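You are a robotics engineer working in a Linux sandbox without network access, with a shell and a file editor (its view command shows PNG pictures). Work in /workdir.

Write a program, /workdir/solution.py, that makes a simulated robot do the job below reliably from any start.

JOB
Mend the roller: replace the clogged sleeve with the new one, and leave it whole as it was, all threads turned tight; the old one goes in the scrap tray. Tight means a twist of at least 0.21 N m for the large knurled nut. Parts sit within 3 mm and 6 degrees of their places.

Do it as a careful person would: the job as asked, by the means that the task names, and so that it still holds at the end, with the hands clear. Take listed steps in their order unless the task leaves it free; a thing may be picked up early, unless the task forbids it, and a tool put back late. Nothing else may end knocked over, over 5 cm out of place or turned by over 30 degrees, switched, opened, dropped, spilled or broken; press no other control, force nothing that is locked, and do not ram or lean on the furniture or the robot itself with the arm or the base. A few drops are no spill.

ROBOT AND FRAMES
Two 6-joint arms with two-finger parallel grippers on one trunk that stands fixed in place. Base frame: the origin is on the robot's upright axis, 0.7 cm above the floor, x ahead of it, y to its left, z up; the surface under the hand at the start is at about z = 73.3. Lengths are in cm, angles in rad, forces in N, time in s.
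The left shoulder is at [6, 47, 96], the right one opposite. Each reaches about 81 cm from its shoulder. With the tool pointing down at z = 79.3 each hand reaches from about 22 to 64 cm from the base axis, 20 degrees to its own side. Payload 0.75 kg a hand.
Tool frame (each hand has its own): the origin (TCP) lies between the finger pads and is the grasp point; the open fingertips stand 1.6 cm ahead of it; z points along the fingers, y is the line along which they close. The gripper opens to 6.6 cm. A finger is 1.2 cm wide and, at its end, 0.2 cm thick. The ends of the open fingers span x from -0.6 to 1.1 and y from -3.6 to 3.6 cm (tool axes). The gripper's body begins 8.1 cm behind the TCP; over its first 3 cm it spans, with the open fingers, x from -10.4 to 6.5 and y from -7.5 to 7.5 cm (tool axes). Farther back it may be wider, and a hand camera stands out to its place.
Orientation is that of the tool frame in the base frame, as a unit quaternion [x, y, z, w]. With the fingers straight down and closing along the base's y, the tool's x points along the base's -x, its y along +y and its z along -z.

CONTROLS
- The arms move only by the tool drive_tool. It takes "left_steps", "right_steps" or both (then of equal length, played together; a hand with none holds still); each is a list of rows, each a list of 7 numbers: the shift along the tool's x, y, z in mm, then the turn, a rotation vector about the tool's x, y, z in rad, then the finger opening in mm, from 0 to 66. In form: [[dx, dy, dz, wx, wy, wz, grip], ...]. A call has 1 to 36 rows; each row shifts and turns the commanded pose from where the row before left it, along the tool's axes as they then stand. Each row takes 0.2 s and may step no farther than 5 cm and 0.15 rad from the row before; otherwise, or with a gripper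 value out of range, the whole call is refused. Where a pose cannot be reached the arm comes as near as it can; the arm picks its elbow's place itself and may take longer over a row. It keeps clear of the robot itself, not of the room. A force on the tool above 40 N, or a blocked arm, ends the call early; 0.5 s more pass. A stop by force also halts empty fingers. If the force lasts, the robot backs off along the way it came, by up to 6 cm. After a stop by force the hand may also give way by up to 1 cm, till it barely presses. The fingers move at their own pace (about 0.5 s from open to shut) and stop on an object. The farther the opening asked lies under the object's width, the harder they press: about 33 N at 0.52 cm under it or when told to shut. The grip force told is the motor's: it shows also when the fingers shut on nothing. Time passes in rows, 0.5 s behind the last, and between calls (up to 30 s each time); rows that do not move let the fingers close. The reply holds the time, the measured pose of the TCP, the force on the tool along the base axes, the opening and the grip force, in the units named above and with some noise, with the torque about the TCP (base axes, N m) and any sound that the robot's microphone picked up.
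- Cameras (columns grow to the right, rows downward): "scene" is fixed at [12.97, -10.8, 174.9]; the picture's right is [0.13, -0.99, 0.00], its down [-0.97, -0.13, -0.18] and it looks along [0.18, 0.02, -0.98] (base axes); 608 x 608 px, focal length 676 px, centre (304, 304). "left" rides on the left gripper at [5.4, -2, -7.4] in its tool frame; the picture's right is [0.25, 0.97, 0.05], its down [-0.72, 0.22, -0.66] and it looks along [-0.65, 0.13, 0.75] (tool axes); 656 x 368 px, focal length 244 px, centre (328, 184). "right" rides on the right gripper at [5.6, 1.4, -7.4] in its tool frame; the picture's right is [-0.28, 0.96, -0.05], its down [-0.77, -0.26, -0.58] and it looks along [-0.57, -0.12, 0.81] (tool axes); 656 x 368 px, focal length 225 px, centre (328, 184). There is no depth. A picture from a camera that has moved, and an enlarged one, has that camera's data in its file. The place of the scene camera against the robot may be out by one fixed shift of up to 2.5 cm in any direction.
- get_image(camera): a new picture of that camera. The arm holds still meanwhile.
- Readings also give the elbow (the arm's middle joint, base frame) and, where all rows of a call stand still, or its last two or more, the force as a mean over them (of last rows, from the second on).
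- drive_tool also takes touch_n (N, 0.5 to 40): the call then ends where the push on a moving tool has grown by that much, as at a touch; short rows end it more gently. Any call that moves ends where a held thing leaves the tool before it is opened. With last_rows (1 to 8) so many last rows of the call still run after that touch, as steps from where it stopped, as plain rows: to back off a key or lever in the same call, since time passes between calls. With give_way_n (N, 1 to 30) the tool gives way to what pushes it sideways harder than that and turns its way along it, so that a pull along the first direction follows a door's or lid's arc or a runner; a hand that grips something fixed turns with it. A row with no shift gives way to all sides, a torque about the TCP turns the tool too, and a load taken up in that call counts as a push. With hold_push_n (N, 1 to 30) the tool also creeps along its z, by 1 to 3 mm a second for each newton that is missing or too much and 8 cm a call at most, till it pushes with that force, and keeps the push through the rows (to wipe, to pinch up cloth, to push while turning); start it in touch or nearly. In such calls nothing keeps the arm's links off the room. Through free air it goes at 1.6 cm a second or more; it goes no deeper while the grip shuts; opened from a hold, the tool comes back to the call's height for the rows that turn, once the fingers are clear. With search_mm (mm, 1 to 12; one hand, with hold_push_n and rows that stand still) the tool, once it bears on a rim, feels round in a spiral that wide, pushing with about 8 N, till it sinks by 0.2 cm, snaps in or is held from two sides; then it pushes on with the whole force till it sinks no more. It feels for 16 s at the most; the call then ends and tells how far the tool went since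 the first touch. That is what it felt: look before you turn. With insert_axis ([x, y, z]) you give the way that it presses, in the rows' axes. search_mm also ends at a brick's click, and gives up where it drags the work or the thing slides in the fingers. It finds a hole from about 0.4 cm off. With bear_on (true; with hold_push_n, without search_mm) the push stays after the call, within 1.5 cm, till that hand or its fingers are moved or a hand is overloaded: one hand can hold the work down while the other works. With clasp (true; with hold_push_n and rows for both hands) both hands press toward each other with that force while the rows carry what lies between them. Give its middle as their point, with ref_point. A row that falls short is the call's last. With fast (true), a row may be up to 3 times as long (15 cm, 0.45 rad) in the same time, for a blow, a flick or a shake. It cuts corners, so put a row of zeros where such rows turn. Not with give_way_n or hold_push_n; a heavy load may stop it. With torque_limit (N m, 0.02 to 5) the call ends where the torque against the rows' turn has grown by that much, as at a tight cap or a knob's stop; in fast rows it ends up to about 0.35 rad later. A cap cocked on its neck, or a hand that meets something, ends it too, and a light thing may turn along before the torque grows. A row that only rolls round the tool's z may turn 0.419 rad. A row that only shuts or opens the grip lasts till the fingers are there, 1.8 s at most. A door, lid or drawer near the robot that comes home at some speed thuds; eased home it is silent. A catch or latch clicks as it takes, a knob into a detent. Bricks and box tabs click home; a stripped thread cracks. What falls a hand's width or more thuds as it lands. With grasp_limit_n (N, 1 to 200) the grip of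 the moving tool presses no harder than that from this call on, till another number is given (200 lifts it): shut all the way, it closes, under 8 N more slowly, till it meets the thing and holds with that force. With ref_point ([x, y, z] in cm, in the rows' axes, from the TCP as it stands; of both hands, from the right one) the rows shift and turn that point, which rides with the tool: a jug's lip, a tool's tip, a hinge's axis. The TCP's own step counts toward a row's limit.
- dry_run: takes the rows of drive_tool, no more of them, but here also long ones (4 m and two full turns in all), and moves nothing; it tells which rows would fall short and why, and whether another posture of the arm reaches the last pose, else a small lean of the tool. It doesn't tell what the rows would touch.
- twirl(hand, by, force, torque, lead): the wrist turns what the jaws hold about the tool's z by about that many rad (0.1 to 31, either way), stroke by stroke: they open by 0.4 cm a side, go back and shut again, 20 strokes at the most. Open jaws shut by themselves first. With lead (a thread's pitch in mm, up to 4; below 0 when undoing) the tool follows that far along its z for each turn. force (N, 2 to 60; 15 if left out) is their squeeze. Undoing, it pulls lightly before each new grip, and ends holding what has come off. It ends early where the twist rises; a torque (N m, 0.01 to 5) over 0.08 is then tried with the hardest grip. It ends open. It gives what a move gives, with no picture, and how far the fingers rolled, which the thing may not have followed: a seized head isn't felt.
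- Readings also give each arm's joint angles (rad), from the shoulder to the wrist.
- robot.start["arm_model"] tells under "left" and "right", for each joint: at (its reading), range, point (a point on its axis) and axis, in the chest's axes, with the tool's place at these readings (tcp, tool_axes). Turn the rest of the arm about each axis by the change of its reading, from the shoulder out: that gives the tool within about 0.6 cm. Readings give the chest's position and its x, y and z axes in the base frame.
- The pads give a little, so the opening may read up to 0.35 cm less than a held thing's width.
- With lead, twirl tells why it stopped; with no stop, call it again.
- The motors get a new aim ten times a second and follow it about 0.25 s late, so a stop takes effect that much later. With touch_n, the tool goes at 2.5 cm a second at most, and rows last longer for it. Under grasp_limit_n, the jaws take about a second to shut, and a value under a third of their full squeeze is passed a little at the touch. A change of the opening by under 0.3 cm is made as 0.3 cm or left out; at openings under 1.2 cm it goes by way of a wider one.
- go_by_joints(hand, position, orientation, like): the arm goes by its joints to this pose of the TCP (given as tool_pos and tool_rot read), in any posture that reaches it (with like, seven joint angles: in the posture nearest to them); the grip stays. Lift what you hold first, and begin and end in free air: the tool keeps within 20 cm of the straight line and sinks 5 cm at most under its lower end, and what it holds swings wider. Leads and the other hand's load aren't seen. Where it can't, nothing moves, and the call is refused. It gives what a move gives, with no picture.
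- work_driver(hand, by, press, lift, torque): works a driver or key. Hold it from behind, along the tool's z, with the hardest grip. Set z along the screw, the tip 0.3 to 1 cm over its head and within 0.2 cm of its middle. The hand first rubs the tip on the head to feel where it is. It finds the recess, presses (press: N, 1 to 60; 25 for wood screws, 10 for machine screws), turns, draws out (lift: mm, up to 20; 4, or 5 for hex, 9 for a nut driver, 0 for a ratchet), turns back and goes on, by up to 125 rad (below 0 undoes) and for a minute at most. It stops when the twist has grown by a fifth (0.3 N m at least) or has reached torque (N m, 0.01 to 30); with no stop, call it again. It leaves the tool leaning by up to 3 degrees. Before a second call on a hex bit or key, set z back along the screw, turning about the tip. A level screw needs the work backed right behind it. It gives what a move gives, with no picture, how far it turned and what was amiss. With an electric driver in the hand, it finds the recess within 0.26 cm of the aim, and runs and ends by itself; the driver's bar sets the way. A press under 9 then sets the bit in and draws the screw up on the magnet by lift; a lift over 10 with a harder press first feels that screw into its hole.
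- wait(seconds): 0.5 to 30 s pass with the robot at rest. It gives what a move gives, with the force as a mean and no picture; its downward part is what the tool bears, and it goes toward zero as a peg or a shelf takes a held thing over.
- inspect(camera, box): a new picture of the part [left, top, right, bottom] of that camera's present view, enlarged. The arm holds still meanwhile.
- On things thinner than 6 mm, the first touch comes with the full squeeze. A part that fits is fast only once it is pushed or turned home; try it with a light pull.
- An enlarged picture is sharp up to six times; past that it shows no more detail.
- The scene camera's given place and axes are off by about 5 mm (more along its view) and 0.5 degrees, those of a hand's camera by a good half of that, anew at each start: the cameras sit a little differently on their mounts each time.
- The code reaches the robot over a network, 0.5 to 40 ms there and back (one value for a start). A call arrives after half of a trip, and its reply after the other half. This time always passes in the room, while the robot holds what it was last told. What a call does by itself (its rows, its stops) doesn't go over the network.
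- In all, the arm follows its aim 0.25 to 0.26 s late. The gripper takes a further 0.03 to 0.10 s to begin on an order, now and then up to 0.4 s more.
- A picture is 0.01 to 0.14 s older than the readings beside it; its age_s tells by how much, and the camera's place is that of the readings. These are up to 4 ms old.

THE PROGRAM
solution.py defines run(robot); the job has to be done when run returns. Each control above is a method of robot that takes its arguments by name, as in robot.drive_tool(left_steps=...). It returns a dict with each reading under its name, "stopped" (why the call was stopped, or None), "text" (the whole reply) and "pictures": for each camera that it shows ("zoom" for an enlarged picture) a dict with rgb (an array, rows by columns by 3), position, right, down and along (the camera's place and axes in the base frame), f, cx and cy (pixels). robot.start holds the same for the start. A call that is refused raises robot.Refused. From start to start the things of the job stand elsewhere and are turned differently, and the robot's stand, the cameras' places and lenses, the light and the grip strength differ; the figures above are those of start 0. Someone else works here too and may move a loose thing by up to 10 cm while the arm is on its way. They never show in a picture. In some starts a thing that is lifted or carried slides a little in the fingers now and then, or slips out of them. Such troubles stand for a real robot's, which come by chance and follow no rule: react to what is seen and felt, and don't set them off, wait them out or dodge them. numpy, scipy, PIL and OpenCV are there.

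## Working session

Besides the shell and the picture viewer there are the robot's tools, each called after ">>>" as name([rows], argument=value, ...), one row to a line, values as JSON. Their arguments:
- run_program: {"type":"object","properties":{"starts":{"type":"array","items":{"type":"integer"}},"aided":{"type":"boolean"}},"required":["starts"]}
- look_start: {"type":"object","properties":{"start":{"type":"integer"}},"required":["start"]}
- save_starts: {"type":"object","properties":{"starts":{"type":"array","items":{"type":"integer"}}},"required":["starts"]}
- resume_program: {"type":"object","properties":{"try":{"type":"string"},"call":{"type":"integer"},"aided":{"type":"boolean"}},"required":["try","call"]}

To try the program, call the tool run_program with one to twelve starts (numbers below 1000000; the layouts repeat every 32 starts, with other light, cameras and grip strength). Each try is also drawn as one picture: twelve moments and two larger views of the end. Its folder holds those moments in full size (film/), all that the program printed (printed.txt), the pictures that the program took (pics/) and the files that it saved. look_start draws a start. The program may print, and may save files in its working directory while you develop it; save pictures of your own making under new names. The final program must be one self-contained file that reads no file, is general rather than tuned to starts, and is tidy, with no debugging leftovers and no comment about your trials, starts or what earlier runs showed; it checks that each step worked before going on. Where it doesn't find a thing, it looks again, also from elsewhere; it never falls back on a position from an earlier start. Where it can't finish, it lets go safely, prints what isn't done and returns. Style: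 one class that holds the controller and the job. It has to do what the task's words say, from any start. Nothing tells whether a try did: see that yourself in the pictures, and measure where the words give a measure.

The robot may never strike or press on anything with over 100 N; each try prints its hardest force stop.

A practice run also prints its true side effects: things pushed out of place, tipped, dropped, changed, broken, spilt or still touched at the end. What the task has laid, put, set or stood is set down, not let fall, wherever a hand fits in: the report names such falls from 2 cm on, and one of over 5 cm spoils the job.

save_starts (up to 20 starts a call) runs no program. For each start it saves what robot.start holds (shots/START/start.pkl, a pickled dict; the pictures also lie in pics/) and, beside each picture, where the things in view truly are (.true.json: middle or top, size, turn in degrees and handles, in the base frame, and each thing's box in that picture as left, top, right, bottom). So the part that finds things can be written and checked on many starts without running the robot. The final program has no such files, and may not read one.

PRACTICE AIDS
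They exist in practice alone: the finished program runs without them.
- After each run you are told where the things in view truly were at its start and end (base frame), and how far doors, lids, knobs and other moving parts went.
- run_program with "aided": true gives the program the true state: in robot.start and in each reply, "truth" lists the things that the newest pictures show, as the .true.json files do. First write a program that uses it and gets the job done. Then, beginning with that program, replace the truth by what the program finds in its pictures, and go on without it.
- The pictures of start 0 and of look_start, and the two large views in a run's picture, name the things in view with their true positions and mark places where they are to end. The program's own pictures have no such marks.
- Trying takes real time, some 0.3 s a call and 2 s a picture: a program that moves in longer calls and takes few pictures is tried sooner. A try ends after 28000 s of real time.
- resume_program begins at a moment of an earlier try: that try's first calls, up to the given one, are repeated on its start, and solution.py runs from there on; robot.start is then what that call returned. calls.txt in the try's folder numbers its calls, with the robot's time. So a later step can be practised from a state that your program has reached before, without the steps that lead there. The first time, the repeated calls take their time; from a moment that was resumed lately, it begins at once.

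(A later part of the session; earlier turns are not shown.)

```bash
cd /workdir && sh dev/build.sh && wc solution.py && cat dev/build.sh && sed -n 1,330p solution.py
```

```text
 1469  9101 77970 solution.py
cd /workdir; cat src/*.py > solution.py
if [ -n "$1" ]; then printf "\nimport sys;sys.path.insert(0,'/workdir/dev')\nfrom rec import *\ndef run(robot): harness(robot,job)\n" >> solution.py; cat $1 >> solution.py; fi
"""Replace the clogged sleeve of a paint roller with the new one. Lengths in cm, angles in rad."""
from collections import Counter
from copy import copy
from itertools import combinations, product, zip_longest
from types import SimpleNamespace

import cv2
import numpy as np
from scipy.linalg import block_diag
from scipy.optimize import least_squares
from scipy.spatial.transform import Rotation

UP = np.array([0.0, 0.0, 1.0])
JOINTS = [0, 1, 3, 4, 5, 6]
# One finger in tool axes, y counted from its pad: the three edges of its outline, and its hull.
FINGER_EDGES = np.array([[[1.883, 2.433, -3.5], [0.861, 0.164, 1.6]], [[0.803, 0, 1.575], [-0.097, 0, 1.555]],
                         [[-0.166, 0.024, 1.6], [-1.597, 0.388, -3.0]]])
FINGER = np.vstack([*FINGER_EDGES, [[-2.8, 0.7, -6.8], [2.6, 0.7, -6.5], [-1.9, 4.3, -7.2], [2.7, 4.3, -6.3]]])
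FINGERTIPS = np.array([0.35, 0.0, 1.6])
# Balls that cover a finger and the rest of the hand: x, y, z in tool axes, radius.
FINGER_BALLS = np.array([[0.35, 0.1, 1.0, 0.05], [0.3, 0.6, 0, 0.7], [0.25, 1.2, -1.6, 1.4], [0.1, 1.9, -3.8, 2.2],
                         [0, 2.3, -6.3, 2.9]])
HAND_BALLS = np.array([[0, 5, -10.3, 3.3], [0, -5, -10.3, 3.3], [0, 0, -11, 3.3], [4.7, 1, -8.5, 2.5],
                       [4.7, -1, -8.5, 2.5], [3.5, 0, -11, 3.3], [-4.5, 0, -11, 3.3], [-8, 0, -10.8, 3.7],
                       [-8.5, 0, -13, 3.7], [0, 0, -15, 4.8], [0, 0, -20, 4.8]])
# Joints, from the waist out: stiffness in N cm per rad, and how far the command leads going down and going up.
STIFFNESS = np.array([4300, 26500, 22700, 7800, 3700, 1040])
FRICTION = np.array([[-5, -30, -14, -2, -2, -7], [4, -7, -4, 3, 4, 3]]) * 1e-3
REACH = 59.3
DECK_EDGE = np.array([18.5, 84.3])  # x and z up to which the robot keeps its hands off its own base
BOARD_THICKNESS = 0.9
PITCH = 0.125
# Round things at their usual size: profile as (radius, height), radius of the bore, height of the seat.
TUBE = [(2.5, 0), (2.7, 0.2), (2.7, 9.8), (2.5, 10)]
ROUND = {
    "axle": ([(0.4, 0), (0.4, 14.2), (0.3, 14.3)], 0, 6.2),
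    "lower disc": ([(2.2, 0), (2.2, 1), (1.8, 1), (1.8, 1.8), (1.5, 2.2)], 0, 4.0),
    "old sleeve": (TUBE, 1.85, 5.0),
    "new sleeve": (TUBE, 1.85, 5.0),
    "disc": ([(1.5, 0), (1.8, 0.4), (1.8, 1.2), (2.2, 1.2), (2.2, 2.1), (2.1, 2.2)], 0.43, 13.8),
    "bush": ([(1.05, 0), (1.1, 0.05), (1.1, 1.15), (1.05, 1.2)], 0.46, 16.0),
    "nut": ([(0.8, 0), (0.8, 0.8), (1.5, 0.8), (1.5, 1.92), (1.42, 2)], 0.42, 17.2),
    "cap": ([(0.9, 0), (0.9, 1.5), (0.5, 1.9)], 0, 19.6)}
ORDER = ["new sleeve", "disc", "bush", "nut", "cap"]
# Level rectangles: half length, half width, height.
RIMS = {"tray": (7.5, 5.8, 2.3), "board": (28.5, 16.4, 0.0)}
# The room that the tray and the roller's stand with the handle take up, as boxes: middle, half size.
BOXES = {"tray": [((0, 0, 1.2), (7.5, 5.8, 1.2))],
         "stand": [((8, 0, 0.4), (11.5, 4.5, 0.4)), ((12.3, 0, 5.8), (8, 2, 5.8))]}
# Where a part is gripped: height on the part, and how far that lies ahead of the TCP.
GRIPS = {"cap": (0.95, 0.9), "nut": (1.4, 0.6), "bush": (0.7, 1.1), "disc": (1.8, 1.2), "old sleeve": (7.3, 0.6),
         "new sleeve": (7.3, 0.6)}
# Hues as log(red / green) and log(blue / green).
HUES = {"old sleeve": (0.68, -0.42), "new sleeve": (0.2, -1.5), "disc": (-0.45, 0.45), "nut": (0.4, -0.85),
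        "bush": (0.05, -0.1), "cap": (0.0, 0.0), "tray": (0.0, 0.0), "handle": (1.0, -0.1)}
MAP_CORNER, MAP_SHAPE, MAP_CELL = np.array([12.0, -57.0]), (440, 760), 0.15


def turn(vector):
    return Rotation.from_rotvec(vector).as_matrix()


def turn_vector(matrix):
    return Rotation.from_matrix(matrix).as_rotvec()


def about(axis, angle):
    """Rotation matrices about one coordinate axis, for one angle or many."""
    i, j = (axis + 1) % 3, (axis + 2) % 3
    matrix = np.zeros(np.shape(angle) + (3, 3))
    matrix[..., axis, axis] = 1
    matrix[..., i, i] = matrix[..., j, j] = np.cos(angle)
    matrix[..., j, i] = np.sin(angle)
    matrix[..., i, j] = -matrix[..., j, i]
    return matrix


def attitude(heading, lean=0.0, roll=0.0):
    """Tool axes with the fingers pointing down and swung out by lean toward heading."""
    return about(2, heading) @ about(1, np.pi - np.asarray(lean)) @ about(2, roll)


def length(vector):
    return np.linalg.norm(vector, axis=-1)


def unit(vector):
    return vector / np.maximum(length(vector), 1e-9)[..., None]


def wrap(angle):
    return (angle + np.pi) % (2 * np.pi) - np.pi


def project(view, points):
    local = (points - view.place) @ view.axes
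    return view.centre + view.focal * local[..., :2] / np.maximum(local[..., 2:], 1e-3)


def rays(view, pixels):
    flat = (pixels - view.centre) / view.focal
    return np.concatenate([flat, np.ones_like(flat[..., :1])], -1) @ view.axes.T


def ground(view, pixels, height):
    """Where the pixels' rays meet a level plane."""
    ray = rays(view, pixels)
    return view.place + ray * ((height - view.place[2]) / np.minimum(ray[..., 2], -1e-3))[..., None]


def map_points(cells, height):
    """Base frame points of cells of the bench's map, given as (column, row)."""
    return np.concatenate([MAP_CORNER + MAP_CELL * cells[..., ::-1], np.full_like(cells[..., :1], height)], -1)


def map_grid(height):
    return map_points(np.dstack(np.indices(MAP_SHAPE, float)[::-1]), height)


def make_body(name, foot, scale=1.0, axes=None):
    """A thing's pose and shape: a profile turned about its z axis, or straight edges."""
    body = SimpleNamespace(name=name, foot=np.array(foot, float), size=np.full(3, scale), profile=None,
                           axes=np.eye(3) if axes is None else axes)
    if name in ROUND:
        body.profile, body.bore = np.array(ROUND[name][0], float), ROUND[name][1]
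    elif name in RIMS:
        corners = np.array([[-1, -1, 1], [1, -1, 1], [1, 1, 1], [-1, 1, 1]]) * RIMS[name]
        body.edges = np.stack([corners, np.roll(corners, 1, 0)], 1)
    return body


def extent(body):
    """Radius and height of a round body."""
    return body.size[2] * (np.zeros(2) if body.profile is None else body.profile.max(0))


def middle(body):
    return body.foot + body.axes[:, 2] * extent(body)[1] / 2


def stands(body):
    return body.axes[2, 2] > 0.9


def lowest(body):
    """Height of a round body's lowest point."""
    return body.foot[2] + body.size[2] * np.min(body.profile @ [-length(body.axes[:2, 2]), body.axes[2, 2]])


def inset(body, points):
    """How far the points lie inside a level rectangle, seen from above."""
    return np.min((RIMS[body.name] * body.size - np.abs((points - body.foot) @ body.axes))[..., :2], -1)


def distance(body, points):
    """How far the points lie outside a body."""
    local = (points - body.foot) @ body.axes / body.size
    if body.profile is None:
        gaps = [np.abs(local - centre) - half for centre, half in BOXES[body.name]]
    else:
        radius, height = body.profile.max(0)
        gaps = [np.stack([length(local[..., :2]) - radius, np.abs(local[..., 2] - height / 2) - height / 2], -1)]
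    return np.min([length(gap.clip(0)) + gap.max(-1).clip(None, 0) for gap in gaps], 0)


def outline(body, eye):
    """Points and tangents of a body's edges and of its silhouette as seen from the eye."""
    points, tangents = [], []
    if body.profile is None:
        edges = body.edges
    else:
        edges, eye = [], (eye - body.foot) @ body.axes / body.size
        for radius, height in [*body.profile, *((body.bore, end) for end in body.profile[[0, -1], 1] if body.bore)]:
            ring = about(2, np.linspace(0, 2 * np.pi, int(16 + 16 * radius), endpoint=False))
            points.append(radius * ring[..., 0] + height * UP)
            tangents.append(ring[..., 1])
        for (radius, height), (next_radius, next_height) in zip(body.profile, body.profile[1:]):
            at_eye = radius + (next_radius - radius) * (eye[2] - height) / max(next_height - height, 1e-3)
            if next_height - height > 0.3 and abs(at_eye) < length(eye[:2]):
                grazing = np.arctan2(eye[1], eye[0]) + np.array([-1, 1]) * np.arccos(at_eye / length(eye[:2]))
                edges += [(radius * way + height * UP, next_radius * way + next_height * UP)
                          for way in about(2, grazing)[..., 0]]
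    for first, last in edges:
        points.append(np.linspace(first, last, int(min(9 + 3 * length(last - first), 36)))[2:-2])
        tangents.append(np.tile(unit(last - first), (len(points[-1]), 1)))
    return body.foot + (np.vstack(points) * body.size) @ body.axes.T, np.vstack(tangents) @ body.axes.T


def hides(body, points, eye):
    """Which of the points a round body hides from the eye."""
    points, eye = ((each - body.foot) @ body.axes / body.size for each in (points, eye))
    radius, height = body.profile.max(0)
    ways = unit(eye - points)
    nearest = np.sum((height / 2 * UP - points) * ways, 1)
    steps = (nearest[:, None] + np.hypot(radius, height / 2) * np.linspace(-1, 1, 31)).clip(0.12, None)
    probes = points[:, None] + steps[..., None] * ways[:, None]
    off_axis = np.hypot(probes[..., 0], probes[..., 1])
    wall = np.interp(probes[..., 2], body.profile[:, 1], body.profile[:, 0], left=0, right=0)
    return np.any((off_axis > body.bore) & (off_axis < wall - 0.01) & (steps < length(eye - points)[:, None]), 1)


class RollerMender:
    """Controller of both arms and the repair job."""

    def __init__(self, robot):
        self.robot = robot
        self.arms = [self.make_arm(name) for name in ("left", "right")]
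        self.read(robot.start)
        self.random = np.random.default_rng(0)
        self.table = 73.8
        self.board = self.table + BOARD_THICKNESS
        self.board_rim = None
        self.things, self.spots, self.overview, self.sounds = {}, [], [], []
        self.stack = ["old sleeve", *ORDER[1:]]  # what is on the axle
        self.fitted = []  # what has been put back and felt to be home
        self.doubtful = []  # things whose place has to be checked
        self.nut = "on its thread"
        self.measured = False
        self.active = None  # the arm over the board
        self.part = None  # what it is busy with
        self.troubles, self.setbacks = 0, Counter()

    # ------------------------------------------------------------------ kinematics

    def make_arm(self, name):
        model = self.robot.start["arm_model"][name]
        point = np.array(model["point"])
        hand = np.sign(model["axis"][0][2])
        upper = point[3] - point[1]
        outward = np.cross(model["axis"][1], UP)
        arm = SimpleNamespace(
            name=name, sign=np.array([hand, 1, 1, hand, 1, hand]), side=-hand,
            shoulder=point[1] + self.robot.start["chest position"],
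            upper=length(upper), fore=length(point[5] - point[3]), tool=length(model["tcp"] - point[5]),
            crook=np.arctan2(upper @ outward, upper[2]) - model["at"][1],
            limits=np.array(model["range"])[JOINTS], flaws=np.zeros((3, 6)), camera_shift=np.zeros(3),
            camera_turn=np.zeros(3), friction=FRICTION.copy(), opening=66.0, load=None, hold=None)
        axes = Rotation.from_quat(self.robot.start[name + "_tool_rot"]).as_matrix()
        place, camera = self.camera_pose(self.robot.start["pictures"][name])
        arm.mount = axes.T @ (place - self.robot.start[name + "_tool_pos"]), axes.T @ camera
        return arm

    @staticmethod
    def forward(arm, q):
        """TCP position and tool axes for joint angles (one set or many)."""
        waist = about(2, q[..., 0])
        fore = waist @ about(1, q[..., 1] + q[..., 2])
        axes = fore @ about(2, q[..., 3]) @ about(1, q[..., 4]) @ about(2, q[..., 5])
        upper = waist @ about(1, q[..., 1] + arm.crook)
        return arm.shoulder + arm.upper * upper[..., 2] + arm.fore * fore[..., 2] + arm.tool * axes[..., 2], axes

    @staticmethod
    def inverse(arm, position, axes):
        """Joint angles with the elbow up; a pose out of reach gives a straight elbow."""
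        wrist = position - arm.tool * axes[..., 2] - arm.shoulder
        waist = np.arctan2(wrist[..., 1], wrist[..., 0])
        cosine = (length(wrist) ** 2 - arm.upper ** 2 - arm.fore ** 2) / (2 * arm.upper * arm.fore)
        bend = np.arccos(np.clip(cosine, -1, 1))
        rise = np.arctan2(length(wrist[..., :2]), wrist[..., 2])
        rise -= np.arctan2(arm.fore * np.sin(bend), arm.upper + arm.fore * np.cos(bend))
        rest = about(1, -rise - bend) @ about(2, -waist) @ axes
        twist = wrap(2 * np.arctan2(rest[..., 1, 2], rest[..., 0, 2])) / 2
        rest = about(2, -twist) @ rest
        return np.stack([waist, rise - arm.crook, bend + arm.crook, twist,
                         np.arctan2(rest[..., 0, 2], rest[..., 2, 2]),
                         np.arctan2(rest[..., 1, 0], rest[..., 1, 1])], -1)

    @staticmethod
    def heading(arm, point):
        return np.arctan2(point[..., 1] - arm.shoulder[1], point[..., 0] - arm.shoulder[0])

    def levers(self, arm, q):
        """How the TCP moves for a turn of each joint."""
        near = self.forward(arm, q[..., None, :] + 1e-5 * np.eye(7, 6))[0]
        return (near[..., :6, :] - near[..., 6:, :]) / 1e-5

    def true_angles(self, arm, q):
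        """The motors' readings corrected by each joint's offset, gain and sag."""
        middle = [-0.9 * arm.side, 0.2, 1.4, 0, 1.3, 0]
        return q + arm.flaws[0] + arm.flaws[1] * (q - middle) - arm.flaws[2] * self.levers(arm, q)[..., 2]

    def motor_angles(self, arm, q):
        motors = q
        for _ in range(3):
            motors = motors + q - self.true_angles(arm, motors)
        return motors

    def pose(self, arm):
        return self.forward(arm, self.true_angles(arm, arm.q))

    def read(self, reply):
        for arm in self.arms:
            q = np.array(reply[arm.name + "_joint angles"])[JOINTS] * arm.sign
            levers = self.levers(arm, q)
            miss = reply[arm.name + "_tool_pos"] - self.forward(arm, q)[0]  # told more finely than the angles
            arm.q = q + levers @ np.linalg.solve(levers.T @ levers + 9 * np.eye(3), miss)
            arm.force = np.array(reply[arm.name + "_wrist_force"])
            arm.twist = reply[arm.name + "_torque"] @ self.forward(arm, q)[1][:, 2]
            arm.width = reply[arm.name + "_gripper_width"]
            arm.squeeze = reply[arm.name + "_finger_force"]
            if arm.load:
                position, axes = self.pose(arm)
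                arm.load.foot, arm.load.axes = position + axes @ arm.hold[0], axes @ arm.hold[1]
        return reply

    # ------------------------------------------------------------------ motion

    def after_move(self, arm, reply):
        """Take up a move's readings and make sure that it ran through and that the load is still there."""
        self.read(reply)
        self.sounds += [line for line in reply["text"].splitlines() if line.startswith("heard")]
        if reply["stopped"]:
            arm.sent = self.forward(arm, arm.q)
        if arm.load and arm.width < 2 * extent(arm.load)[0] - 0.8:
            name, arm.load = arm.load.name, None
            raise RuntimeError(f"the {name} slipped out of the fingers")
        if reply["stopped"] and "torque grew" not in reply["stopped"]:
            raise RuntimeError(f"the {arm.name} arm was stopped")
        return reply

    def hop(self, arm, q):
        """Go to true joint angles by the joints."""
        motors = np.clip(self.motor_angles(arm, q) + arm.friction.mean(0), *(arm.limits + [0.04, -0.04]).T)
        arm.sent = position, axes = self.forward(arm, motors)
        self.after_move(arm, self.robot.go_by_joints(
            hand=arm.name, position=position.tolist(), orientation=Rotation.from_matrix(axes).as_quat().tolist(),
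            like=np.insert(motors * arm.sign, 2, 0.0).tolist()))

    def play(self, arm, poses, **options):
        """Drive the commanded pose through the given ones."""
```

```bash
cd /workdir && sed -n 330,800p solution.py
```

```text
        """Drive the commanded pose through the given ones."""
        for first in range(0, len(poses), 36):
            rows, (position, axes) = [], arm.sent
            for goal, goal_axes in poses[first:first + 36]:
                shift, spin = 10 * (goal - position) @ axes, turn_vector(axes.T @ goal_axes)
                shift = np.round(shift / max(1, length(shift) / 48), 1) * (length(shift) > 0.4)
                spin = np.round(spin / max(1, length(spin) / 0.147), 3)
                rows.append(np.r_[shift, spin, arm.opening].tolist())
                position, axes = position + axes @ shift / 10, axes @ turn(spin)
            arm.sent = position, axes
            if self.after_move(arm, self.robot.drive_tool(**{arm.name + "_steps": rows}, **options))["stopped"]:
                break

    def steer(self, arm, position, axes, push=0.0, step=1.5):
        """Go straight to a pose, leading each joint by its friction and pushing up with the given force."""
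        start, start_axes = self.pose(arm)
        spin = turn_vector(start_axes.T @ axes)
        shares = np.linspace(0, 1, 2 + int(max(length(position - start) / step, length(spin) / 0.1)))[:, None]
        q = self.motor_angles(arm, self.inverse(arm, start + shares * (position - start), start_axes @ turn(shares * spin)))
        ways = np.diff(q, axis=0) * (len(q) - 1)
        ways = np.sign(ways) * (np.abs(ways) > 1e-3)
        lead = arm.friction.mean(0) + ways * np.ptp(arm.friction, axis=0) / 2
        commands = q[1:] + lead + push * self.levers(arm, q[1:])[..., 2] / STIFFNESS
        self.play(arm, [self.forward(arm, command) for command in (*commands, commands[-1])])
        return ways[-1], commands[-1] - arm.q

    def settle(self, arm, position, axes, tolerance=0.1):
        """Reach a pose in free air closely, learning the joints' friction on the way."""
        for attempt in range(12):
            ways, lead = self.steer(arm, position, axes)
            arm.friction += 0.5 * (ways == [[-1], [1]]) * (lead - arm.friction)
            arm.friction = np.sort(arm.friction, 0).clip(FRICTION - 0.02, FRICTION + 0.02)
            miss = length((self.pose(arm)[0] - position) * [1, 1, 0.5])
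            if miss < tolerance * (1 + attempt / 6) or miss * attempt > 2:
                break
        if miss > 0.6 + tolerance:
            arm.friction = FRICTION.copy()
            raise RuntimeError(f"the {arm.name} hand is held up")

    def press(self, arm, position, axes, force, step=0.3):
        """Creep up or down to a pose, pushing with the given force at most. Returns how much is left."""
        height, push = self.pose(arm)[0][2], 0.0
        way = np.sign(position[2] - height)
        while (left := way * (position[2] - height)) > 0.1 and push <= force:
            self.steer(arm, position - way * max(left - step, 0) * UP, axes, way * push)
            before, height = height, self.pose(arm)[0][2]
            push = push + 2.5 if way * (height - before) < 0.07 else max(push - 2.5, 0)
        return left

    def open_fingers(self, arm, width):
        if arm.squeeze > 2:
            self.steer(arm, *self.pose(arm))
        arm.opening, arm.load = min(10 * width, 66.0), None
        self.play(arm, [arm.sent] * 2, grasp_limit_n=200)

    def shut_fingers(self, arm, part, force=200):
        """Close on a part and make sure that it is between the fingers."""
        arm.opening = 0.0
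        for _ in range(6):
            before = arm.width
            self.play(arm, [arm.sent], grasp_limit_n=force)
            if arm.squeeze > 3 and before - arm.width < 0.1:
                break
        if not -0.6 < arm.width - 2 * extent(part)[0] < 0.4:
            raise RuntimeError(f"the fingers missed the {part.name}")

    # ------------------------------------------------------------------ planning

    def balls(self, arm, q, width):
        """Centres and radii of balls that cover the hand and the forearm."""
        fingers = [(FINGER_BALLS + [0, width / 2, 0, 0]) * [1, side, 1, 1] for side in (1, -1)]
        hand = np.vstack([*fingers, HAND_BALLS])
        position, axes = self.forward(arm, q)
        centres = position[..., None, :] + hand[:, :3] @ np.swapaxes(axes, -1, -2)
        forearm = (about(2, q[..., 0]) @ about(1, q[..., 1] + q[..., 2]))[..., None, :, 2]
        behind = centres[..., -1:, :] - np.array([[6], [12], [18], [24]]) * forearm
        return np.concatenate([centres, behind], -2), np.r_[hand[:, 3], [4.5] * 4]

    def clearances(self, arm, q, width, part=None, carried=False):
        """How far each ball of the hand and its load lies from the board, the robot and the other things."""
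        centres, radii = self.balls(arm, q, width)
        if carried:
            radius, height = extent(part)
            position, axes = self.forward(arm, q)
            spine = arm.hold[0] + np.linspace(0, height, 4)[:, None] * arm.hold[1][:, 2]
            centres = np.concatenate([centres, position[..., None, :] + spine @ np.swapaxes(axes, -1, -2)], -2)
            radii = np.r_[radii, [radius] * 4]
        other = self.arms[arm is self.arms[0]]
        other_centres, other_radii = self.balls(other, self.rest_pose(other), other.width)
        beyond = centres[..., ::2] - DECK_EDGE
        gaps = [centres[..., 2] - self.board, length(beyond.clip(0)) + beyond.max(-1).clip(None, 0),
                np.min(length(centres[..., None, :] - other_centres[::2]) - other_radii[::2] - 3, -1),
                *(distance(body, centres) for body in self.things.values() if body is not part)]
        return np.min(gaps, 0) - radii

    def strain(self, arm, q, clearances):
        """How near postures come to the arm's limits and to things; each limit that is reached adds one."""
        position, axes = self.forward(arm, q)
        wrist = position - arm.tool * axes[..., 2] - arm.shoulder
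        margins = [clearances, 15 * (np.minimum(q - arm.limits[:, 0], arm.limits[:, 1] - q) - 0.1),
                   np.stack([REACH - length(wrist), length(wrist[..., :2]) / 3 - 6, (wrist[..., 0] - 6) / 2,
                             10 * (q[..., 4] - 0.25), 5 * (1.25 - np.abs(q[..., 3]))], -1)]
        return np.exp(-3 * np.concatenate(margins, -1).clip(-9)).sum(-1) + 0.5 * q[..., 3] ** 2 + 0.1 * q[..., 5] ** 2

    @staticmethod
    def hold_of(part, lean, roll=0.0, across=FINGERTIPS[0]):
        """A part's foot and axes in the axes of a tool that grips it with the given lean."""
        height, ahead = GRIPS[part.name]
        axes = attitude(0.0, lean, roll).T
        return np.array([across, 0, ahead]) - axes[:, 2] * height * part.size[2], axes

    def stance(self, arm, part, hold, foot, rise, axes=np.eye(3)):
        """The best way round for a hand that holds a part at a place and lifts it. Returns strain and tool pose."""
        tool_axes = axes @ about(2, np.linspace(0, 2 * np.pi, 48, endpoint=False)) @ hold[1].T
        positions = foot - tool_axes @ hold[0]
        stops = [positions - self.stand_off(part) * tool_axes[..., 2], positions, positions + rise / 2 * UP, positions + rise * UP]
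        q = self.inverse(arm, np.array(stops), tool_axes)
        strains = self.strain(arm, q, self.clearances(arm, q, self.gape(part), part)).max(0)
        best = strains.argmin()
        return strains[best], positions[best], tool_axes[best]

    @staticmethod
    def gape(part):
        return min(2 * extent(part)[0] + 1.6, 6.6)

    @staticmethod
    def stand_off(part):
        return 3.2 + 0.3 * extent(part)[1]

    def choose_grip(self, part, ends):
        """Strain, arm and hold that best suit all the places (foot, rise, axes) that a part is to be at."""
        if stands(part):
            slant, grips = 0.4 * ("sleeve" in part.name), product(np.arange(0, 1.25, 0.1), [0])
        elif len(ends) > 1:
            slant, grips = 0.7, product(np.arange(0.1, 1.65, 0.05), [0, np.pi])
        else:
            slant, grips = np.pi / 2, product(np.arange(0.94, 2.4, 0.1), [np.pi])
        options = []
        for (lean, roll), arm in product(grips, self.arms):
            hold = self.hold_of(part, lean, roll)
            strain = sum(self.stance(arm, part, hold, *end)[0] for end in ends)
            change = 2 * max(self.setbacks[part.name] - 1, 0) * self.random.uniform()  # vary a grip that keeps failing
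            options.append((strain + 3 * (lean - slant) ** 2 + 0.1 * (arm is not self.active) + change, strain, arm, hold))
        return min(options, key=lambda each: each[0])[1:]

    def crowding(self, part):
        """How ill each free place suits a part: near things, far from the axle, or close to the robot."""
        room = np.min([distance(body, self.spots + UP / 2) for body in self.things.values() if body is not part], 0)
        return (np.exp(extent(part)[0] + 2 - room) + 0.02 * length((self.spots - self.things["axle"].foot)[:, :2])
                + np.exp(26 - self.spots[:, 0]))

    def choose_spot(self, arm):
        """A free place on the board where the arm can set its load down."""
        costs = self.crowding(arm.load)
        return self.spots[min(np.argsort(costs)[:60],
                              key=lambda k: costs[k] + self.stance(arm, arm.load, arm.hold, self.spots[k], 5)[0])]

    def route(self, arm, goal):
        """Joint angles along a curve that gives things a wide berth, with each step's length and clearance."""
        shares, powers = np.linspace(0, 1, 41)[:, None], np.arange(4)
        curve = [1, 3, 3, 1] * shares ** powers * (1 - shares) ** powers[::-1]
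        knots = np.linspace(self.true_angles(arm, arm.q), goal, 4)
        for width, lift in ((0.8, 1), (0.4, 0), (0.2, 0)):
            tried = np.tile(knots, (50, 1, 1))
            detours = self.random.normal(lift * np.array([0, -1, 0.3, 0, 0.5, 0]), [0.3, 0.5, 0.5, 0.1, 0.4, 0], (50, 2, 6))
            tried[:, 1:3] += np.linspace(0, width, 50)[:, None, None] * detours
            q = curve @ tried
            steps = length(np.diff(self.balls(arm, q, arm.width)[0], axis=1)).max(-1)
            room = self.clearances(arm, q[:, 1:], arm.width, arm.load, bool(arm.load))
            costs = 0.1 + self.strain(arm, q[:, 1:], room) + 3 * np.exp(-0.7 * room.min(-1))
            best = np.sum(costs * steps, 1).argmin()
            knots = tried[best]
        return q[best, 1:], steps[best], room[best].min(-1)

    def travel(self, arm, goal):
        """Go to joint angles through free air; near things in short hops, as the joints trail in long ones."""
        q, steps, room = self.route(arm, goal)
        progress = np.cumsum(steps / np.clip(2.5 * room, 4, 22))
        for mark in np.linspace(0, progress[-1], 2 + int(progress[-1]))[1:-1]:
            self.hop(arm, q[np.searchsorted(progress, mark)])
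        self.hop(arm, goal)

    # ------------------------------------------------------------------ cameras

    @staticmethod
    def camera_pose(picture):
        axes = np.array([picture["right"], picture["down"], picture["along"]]).T
        return np.array(picture["position"], float), Rotation.from_matrix(axes).as_matrix()

    def snap(self, arm, point=None, radius=0.0):
        """Take a picture with a hand's camera, enlarged around a point if one is given."""
        self.read(self.robot.wait(seconds=0.5))
        if point is None:
            return self.make_view(arm, self.robot.get_image(camera=arm.name)["pictures"][arm.name])
        view = self.make_view(arm, self.robot.start["pictures"][arm.name])
        view.q = arm.q
        self.locate_views([view])
        size = np.array(view.rgb.shape[1::-1])
        half = size * np.clip(view.focal * radius / length(point - view.place) / size[1], 0.1, 0.49)
        centre = project(view, point).clip(half, size - half)
        reply = self.robot.inspect(camera=arm.name, box=np.rint([*centre - half, *centre + half]).tolist())
        return self.make_view(arm, reply["pictures"]["zoom"])

    def make_view(self, arm, picture):
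        place, camera = self.camera_pose(picture)
        axes = camera @ arm.mount[1].T
        view = SimpleNamespace(
            arm=arm, q=self.inverse(arm, place - axes @ arm.mount[0], axes), width=arm.width,
            rgb=np.ascontiguousarray(picture["rgb"], np.uint8), focal=picture["f"],
            centre=np.array([picture["cx"], picture["cy"]]) - 0.5, blurred={})
        self.locate_views([view])
        return view

    def locate_views(self, views):
        """Give the views their true camera poses according to the present calibration."""
        for arm in self.arms:
            own = [view for view in views if view.arm is arm]
            if own:
                askew = turn(arm.camera_turn)
                place = FINGERTIPS + askew @ (arm.mount[0] + arm.camera_shift - FINGERTIPS)
                poses = self.forward(arm, self.true_angles(arm, np.array([view.q for view in own])))
                for view, position, axes in zip(own, *poses):
                    view.tool = position, axes
                    view.place, view.axes = position + axes @ place, axes @ askew @ arm.mount[1]

    @staticmethod
    def finger_points(width):
        """Hull corners of both fingers in tool axes."""
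        return (FINGER + [0, width / 2, 0]) * np.array([[[1, 1, 1]], [[1, -1, 1]]])

    def open_pixels(self, view, margin):
        """Mask of the pixels that lie more than margin (rad) clear of the fingers."""
        mask = np.ones(view.rgb.shape[:2], np.uint8)
        for finger in self.finger_points(view.width):
            outline = cv2.convexHull(project(view, view.tool[0] + finger @ view.tool[1].T).clip(-3e4, 3e4).astype(np.int32))
            cv2.fillConvexPoly(mask, outline, 0)
            cv2.polylines(mask, [outline], True, 0, int(2 * margin * view.focal) + 1)
        return mask

    def from_above(self, view, height):
        """The picture laid onto a level plane, and the mask of the cells that it shows well."""
        points = map_grid(height)
        pixels = project(view, points).clip(-9, 9999).astype(np.float32)
        shown = cv2.remap(self.open_pixels(view, 0.04), pixels, None, cv2.INTER_NEAREST)
        shown[length(points - view.place) > 1.9 * (view.place[2] - height)] = 0
        return cv2.remap(view.rgb, pixels, None, cv2.INTER_CUBIC), shown

    # ------------------------------------------------------------------ fitting outlines to pictures

    @staticmethod
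    def edge_profiles(view, pixels, tangents, steps):
        """Edge strength (0..1) on 25 places across each outline point, steps pixels apart."""
        normals = tangents[:, ::-1] * [1, -1]
        gap = max(1, round(np.median(steps)))
        if gap not in view.blurred:
            view.blurred = {gap: cv2.GaussianBlur(view.rgb + np.float32(14), (0, 0), 0.6 * gap)}
        line = pixels[:, None] + np.arange(-12, 13)[:, None] * (normals * steps[:, None])[:, None]
        one, other = (sum(cv2.remap(view.blurred[gap], np.float32(line + gap * (along * tangents + side * normals)[:, None]),
                                    None, cv2.INTER_LINEAR, borderMode=cv2.BORDER_REPLICATE)
                          for along in (-3, -1.5, 0, 1.5, 3)) for side in (-0.8, 0.8))
        strength = length((one - other) / one.mean(1, keepdims=True))
        return strength / (0.08 + 0.5 * strength + 0.5 * strength.max(1, keepdims=True))

    def outline_in_sight(self, view, bodies):
        """The part of the bodies' outline that the picture shows; of a group, the round ones count."""
        bodies = [body for body in bodies if body.profile is not None] or bodies
        points, tangents = map(np.vstack, zip(*(outline(body, view.place) for body in bodies)))
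        pixels = project(view, points)
        seen = np.all((pixels > 3) & (pixels < np.array(view.rgb.shape[1::-1]) - 4), 1)
        if bodies[0].name != "fingers":
            seen[seen] = self.open_pixels(view, 0.02)[tuple(pixels[seen].astype(int).T[::-1])] > 0
            sure = [body for body in self.things.values() if body.name not in self.doubtful]
            for body in {body.name: body for body in sure + bodies}.values():
                if body.profile is not None:
                    seen[seen] = ~hides(body, points[seen], view.place)
        return points[seen], tangents[seen]

    def outline_samples(self, view, bodies, freedoms, reach):
        """Edge profiles across the visible outline, and how each freedom shifts the outline along them."""
        points, tangents = self.outline_in_sight(view, bodies)
        if not len(points):
            return np.zeros((0, 25)), np.zeros((0, 8))
        pixels, spokes = project(view, points), points - middle(bodies[0])
        tangents = unit(project(view, points + 0.01 * tangents) - pixels)
        steps = np.maximum(reach * view.focal / ((points - view.place) @ view.axes[:, 2]) / 12, 0.3)
        motions = [*np.eye(3), *np.cross(np.eye(3)[:, None], spokes), spokes,
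                   (spokes @ bodies[0].axes * [1, -1, 0]) @ bodies[0].axes.T]
        moved = np.array([project(view, points + 1e-3 * motion) - pixels for motion in motions]) / 1e-3
        slopes = np.sum(moved * tangents[:, ::-1] * [1, -1], -1).T @ freedoms / steps[:, None]
        return self.edge_profiles(view, pixels, tangents, steps), slopes

    def best_step(self, profiles, slopes, moved):
        """The change of the freedoms that brings the outline onto the strongest edges, and its merit."""
        rows = np.arange(len(profiles))
        merit = np.pad(profiles - profiles.mean(1, keepdims=True), ((0, 0), (1, 1)))
        few = rows[::1 + len(rows) // 500]
        shape = np.linalg.cholesky(np.linalg.inv(slopes.T @ slopes / (16 * len(rows)) + np.eye(8)))
        best = np.zeros(8)
        for width in (1.0, 0.6, 0.3, 0.15):
            tried = np.vstack([best, best + width * self.random.normal(size=(800, 8)) @ shape.T])
            places = np.rint(tried @ slopes[few].T + 13).astype(int).clip(0, 26)
            best = tried[np.argmax(merit[few, places].mean(1) - 0.003 * length(moved + tried) ** 2)]
        before, centre, after = profiles[:, :-2], profiles[:, 1:-1], profiles[:, 2:]
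        peaks = np.arange(-11, 12) + 0.5 * (before - after) / np.minimum(before + after - 2 * centre, -1e-6)
        peaks[(centre <= before) | (centre < after) | (centre < 0.3)] = 99
        for _ in range(6):
            nearest = np.abs(peaks - (slopes @ best)[:, None]).argmin(1)
            miss = peaks[rows, nearest] - slopes @ best
            weighted = slopes.T * centre[rows, nearest] * np.clip(1 - (miss / 3) ** 2, 0, 1) ** 2
            best = best + np.linalg.solve(weighted @ slopes + 2 * np.eye(8), weighted @ miss - 2 * (moved + best))
        return best, merit[rows, np.rint(slopes @ best + 13).astype(int).clip(0, 26)].sum() / (len(rows) + 15)

    def fit(self, views, bodies, reaches, shift, spin=(0, 0, 0), scale=0.0, stretch=0.0, axes=np.eye(3)):
        """Move the bodies as one, by about the given amounts at most, till their outline lies on edges.

        The reaches are the widths of the search, from wide to narrow. Returns how well the outline fits.
        """
        freedoms = block_diag(axes * shift, axes * spin, scale, stretch)
        moved, merit = np.zeros(8), 0.0
        for reach in reaches:
            samples = [self.outline_samples(view, bodies, freedoms, reach) for view in views]
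            profiles, slopes = map(np.vstack, zip(*samples))
            if len(profiles) < 15:
                return 0.0
            step, merit = self.best_step(profiles, slopes, moved)
            moved, step, pivot = moved + step, freedoms @ step, middle(bodies[0])
            for body in bodies:
                body.foot = pivot + step[:3] + (1 + step[6]) * turn(step[3:6]) @ (body.foot - pivot)
                body.axes = turn(step[3:6]) @ body.axes
                body.size = body.size * (1 + step[6] + step[7] * np.array([1, -1, 0]))
        return merit

    # ------------------------------------------------------------------ survey and calibration

    def rest_pose(self, arm):
        return self.inverse(arm, arm.shoulder + [24, 4 * arm.side, 18], attitude(0.0))

    def survey(self, scatter):
        """Picture the bench from many postures of each arm, which are shifted by up to scatter."""
        stations = [(30, 22, 0.0, 0.0, 0.0), (31, 20, 0.9, 0.45, 1.0), (23, 10, -1.0, 0.45, -1.5),
                    (27, 0, 0.0, 0.1, 1.4), (28, 8, -0.4, 0.7, 2.0), (34, 10, 0.0, 0.2, -0.6),
                    (44, 22, 0.0, 0.1, -1.5), (40, 16, 0.5, 0.7, -1.85)]
        views = []
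        for arm in self.arms:
            self.hop(arm, self.rest_pose(arm))
        for arm in self.arms:
            for x, y, swing, lean, roll in stations:
                position = np.array([x, y * arm.side, self.table + 32]) + scatter * self.random.uniform([-1, -1, 0], 1)
                axes = attitude(self.heading(arm, position) - swing * arm.side, lean, -roll * arm.side)
                self.hop(arm, self.inverse(arm, position, axes))
                views.append(self.snap(arm))
            self.hop(arm, self.rest_pose(arm))
        return views

    def texture(self, view):
        """Fine detail of the bench from above, freed of light and shade, and where it is valid."""
        picture, shown = self.from_above(view, self.table)
        level, weight = np.log(picture + np.float32(15)), shown.astype(np.float32)
        fine, broad = (cv2.GaussianBlur(level * weight[..., None], (0, 0), sigma)
                       / (cv2.GaussianBlur(weight, (0, 0), sigma)[..., None] + 1e-6) for sigma in (1.1, 4.0))
        detail = 128 + 127 * np.tanh(6 * (fine - broad) * weight[..., None])
        return detail.astype(np.uint8), cv2.erode(shown, np.ones((15, 15), np.uint8), borderValue=0)

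    def coarse_matches(self, views):
        sift = cv2.SIFT_create(500, contrastThreshold=0.03)
        found = []
        for view in views:
            detail, valid = self.texture(view)
            grey = cv2.cvtColor(detail, cv2.COLOR_RGB2GRAY)
            spots = {key.pt for key in sift.detect(grey, valid)}
            keys, words = sift.compute(grey, [cv2.KeyPoint(x, y, 5.0, 0.0) for x, y in spots])
            found.append((np.array([key.pt for key in keys]), words))
        for (i, (here, words)), (j, (there, others)) in combinations(enumerate(found), 2):
            if min(len(here), len(there)) < 10:
                continue
            alike = (unit(words) @ unit(others).T) * (length(here[:, None] - there) < 12 / MAP_CELL)
            best = alike.argmax(1)
            keep = (alike.argmax(0)[best] == np.arange(len(here))) & (alike.max(1) > 0.85)
            if keep.sum() >= 8:
                here, there = here[keep], there[best[keep]]
                agree = cv2.estimateAffine2D(here, there, ransacReprojThreshold=5)[1][:, 0] > 0
                if agree.sum() >= 8:
                    yield i, j, here[agree], there[agree]

    def fine_matches(self, views):
        found = []
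        for view in views:
            detail, valid = self.texture(view)
            grey = cv2.cvtColor(detail, cv2.COLOR_RGB2GRAY)
            corners = cv2.goodFeaturesToTrack(grey, 250, 0.004, 14, mask=valid, blockSize=9)
            found.append((detail, valid, np.zeros((0, 2), np.float32) if corners is None else corners[:, 0]))
        for (i, (detail, _, here)), (j, (other, valid, _)) in combinations(enumerate(found), 2):
            here = here[valid[here[:, 1].astype(int), here[:, 0].astype(int)] > 0]
            if len(here):
                there, followed, _ = cv2.calcOpticalFlowPyrLK(detail, other, here, None, winSize=(17, 17), maxLevel=1)
                keep = [k for k in np.flatnonzero((followed[:, 0] > 0) & (length(here - there) < 9))
                        if cv2.matchTemplate(cv2.getRectSubPix(detail, (17, 17), here[k].tolist()),
                                             cv2.getRectSubPix(other, (17, 17), there[k].tolist()),
                                             cv2.TM_CCOEFF_NORMED)[0, 0] > 0.8]
                yield i, j, here[keep].astype(float), there[keep].astype(float)

    def adjust(self, views, matches, tolerances):
        """Fit joint offsets, camera mounts and the bench's height so that matched spots coincide.

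        Till the board's outline is known, a spot is taken to lie on the board where that suits it better.
        """
        owners, pixels, points = [], [], []
        for i, j, here, there in matches:
            points.append(map_points(here, self.table))
            owners.append(np.tile([i, j], (len(here), 1)))
            pixels.append(np.stack([(project(views[k], map_points(cells, self.table)) - views[k].centre)
                                    / views[k].focal for k, cells in ((i, here), (j, there))], 1))
        if not owners:
            raise RuntimeError("the pictures of the bench do not match")
        owners, pixels, points = map(np.concatenate, (owners, pixels, points))
        sights = np.concatenate([pixels, np.ones_like(pixels[..., :1])], -1)
        spread = np.r_[np.tile(np.r_[0.03, 0.01, 0.01, 0.06, 0.06, 0.06, 0.01, 0.01, 0.01, 0.02, 0.015, 0.001,
                                     1e-6, 3e-4, 5e-4, 2e-3, 1e-3, 1e-6, 0.004, 0.004, 0.004], 2), 1.5]
        prior = np.r_[np.zeros(42), self.table]

        def gaps(values):
            for arm, own in zip(self.arms, values[:42].reshape(2, 21).copy()):
                arm.flaws, arm.camera_turn = own[:18].reshape(3, 6), own[18:]
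            self.table, self.board = values[42], values[42] + BOARD_THICKNESS
            self.locate_views(views)
            places = np.array([view.place - self.table * UP for view in views])
            ray = np.einsum("nkij,nkj->nki", np.array([view.axes for view in views])[owners], sights)
            slope = ray[..., :2] / ray[..., 2:]
            on_table = np.diff(places[owners, :2] - slope * places[owners, 2:], axis=1)[:, 0]
            on_board = on_table + BOARD_THICKNESS * (slope[:, 1] - slope[:, 0])
            raised = inset(self.board_rim, points) > -1 if self.board_rim else 1.3 * length(on_board) < length(on_table)
            return np.where(raised[:, None], on_board, on_table) * 38 / places[:, 2].mean()

        def residuals(values, tolerance):
            gap = gaps(values) / tolerance
            return np.r_[(gap / np.sqrt(1 + length(gap) ** 2)[:, None]).ravel(), (values - prior) / spread]

        values = np.concatenate([np.r_[arm.flaws.ravel(), arm.camera_turn] for arm in self.arms] + [[self.table]])
        for tolerance in tolerances:
            values = least_squares(residuals, values, x_scale=spread, max_nfev=12, ftol=1e-3, args=(tolerance,)).x
        return np.bincount(owners[length(gaps(values)) < 0.12].ravel(), minlength=len(views))

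    def fit_fingers(self, views):
        """Find where the camera truly sits by the fingers' outline in the mean of a hand's pictures."""
        view = SimpleNamespace(**vars(views[0]))
        view.rgb, view.blurred = np.mean([each.rgb for each in views], 0).astype(np.uint8), {}
        position, axes = view.tool
        tries = []
        for reach in (1.3, 0.9, 0.6):
            fingers = make_body("fingers", position, axes=axes)
            fingers.edges = np.vstack([(FINGER_EDGES + [0, view.width / 2, 0]) * [1, side, 1] for side in (1, -1)])
            tries.append((self.fit([view], [fingers], (reach, 0.3, 0.15, 0.15), shift=0.4), fingers.foot))
        seen_at = max(tries, key=lambda each: each[0])[1]
        view.arm.camera_shift = view.arm.camera_shift + (position - seen_at) @ axes

    def calibrate(self, views):
        """Learn where hands and cameras truly are. Returns how many spots of each picture agree with the others."""
        self.board_rim = None
        for arm in self.arms:
            self.fit_fingers([view for view in views if view.arm is arm])
        self.locate_views(views)
        self.adjust(views, self.coarse_matches(views), (4.0, 1.5, 0.5, 0.25))
        self.adjust(views, self.fine_matches(views), (0.4, 0.15))
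        if self.find_frame(views, 0.05):
            self.find_board(views)
        self.adjust(views, self.fine_matches(views), (0.6, 0.3, 0.15))
        return self.adjust(views, self.fine_matches(views), (0.12,))

    # ------------------------------------------------------------------ finding things

    def likeness(self, views, name, height, earlier=()):
```

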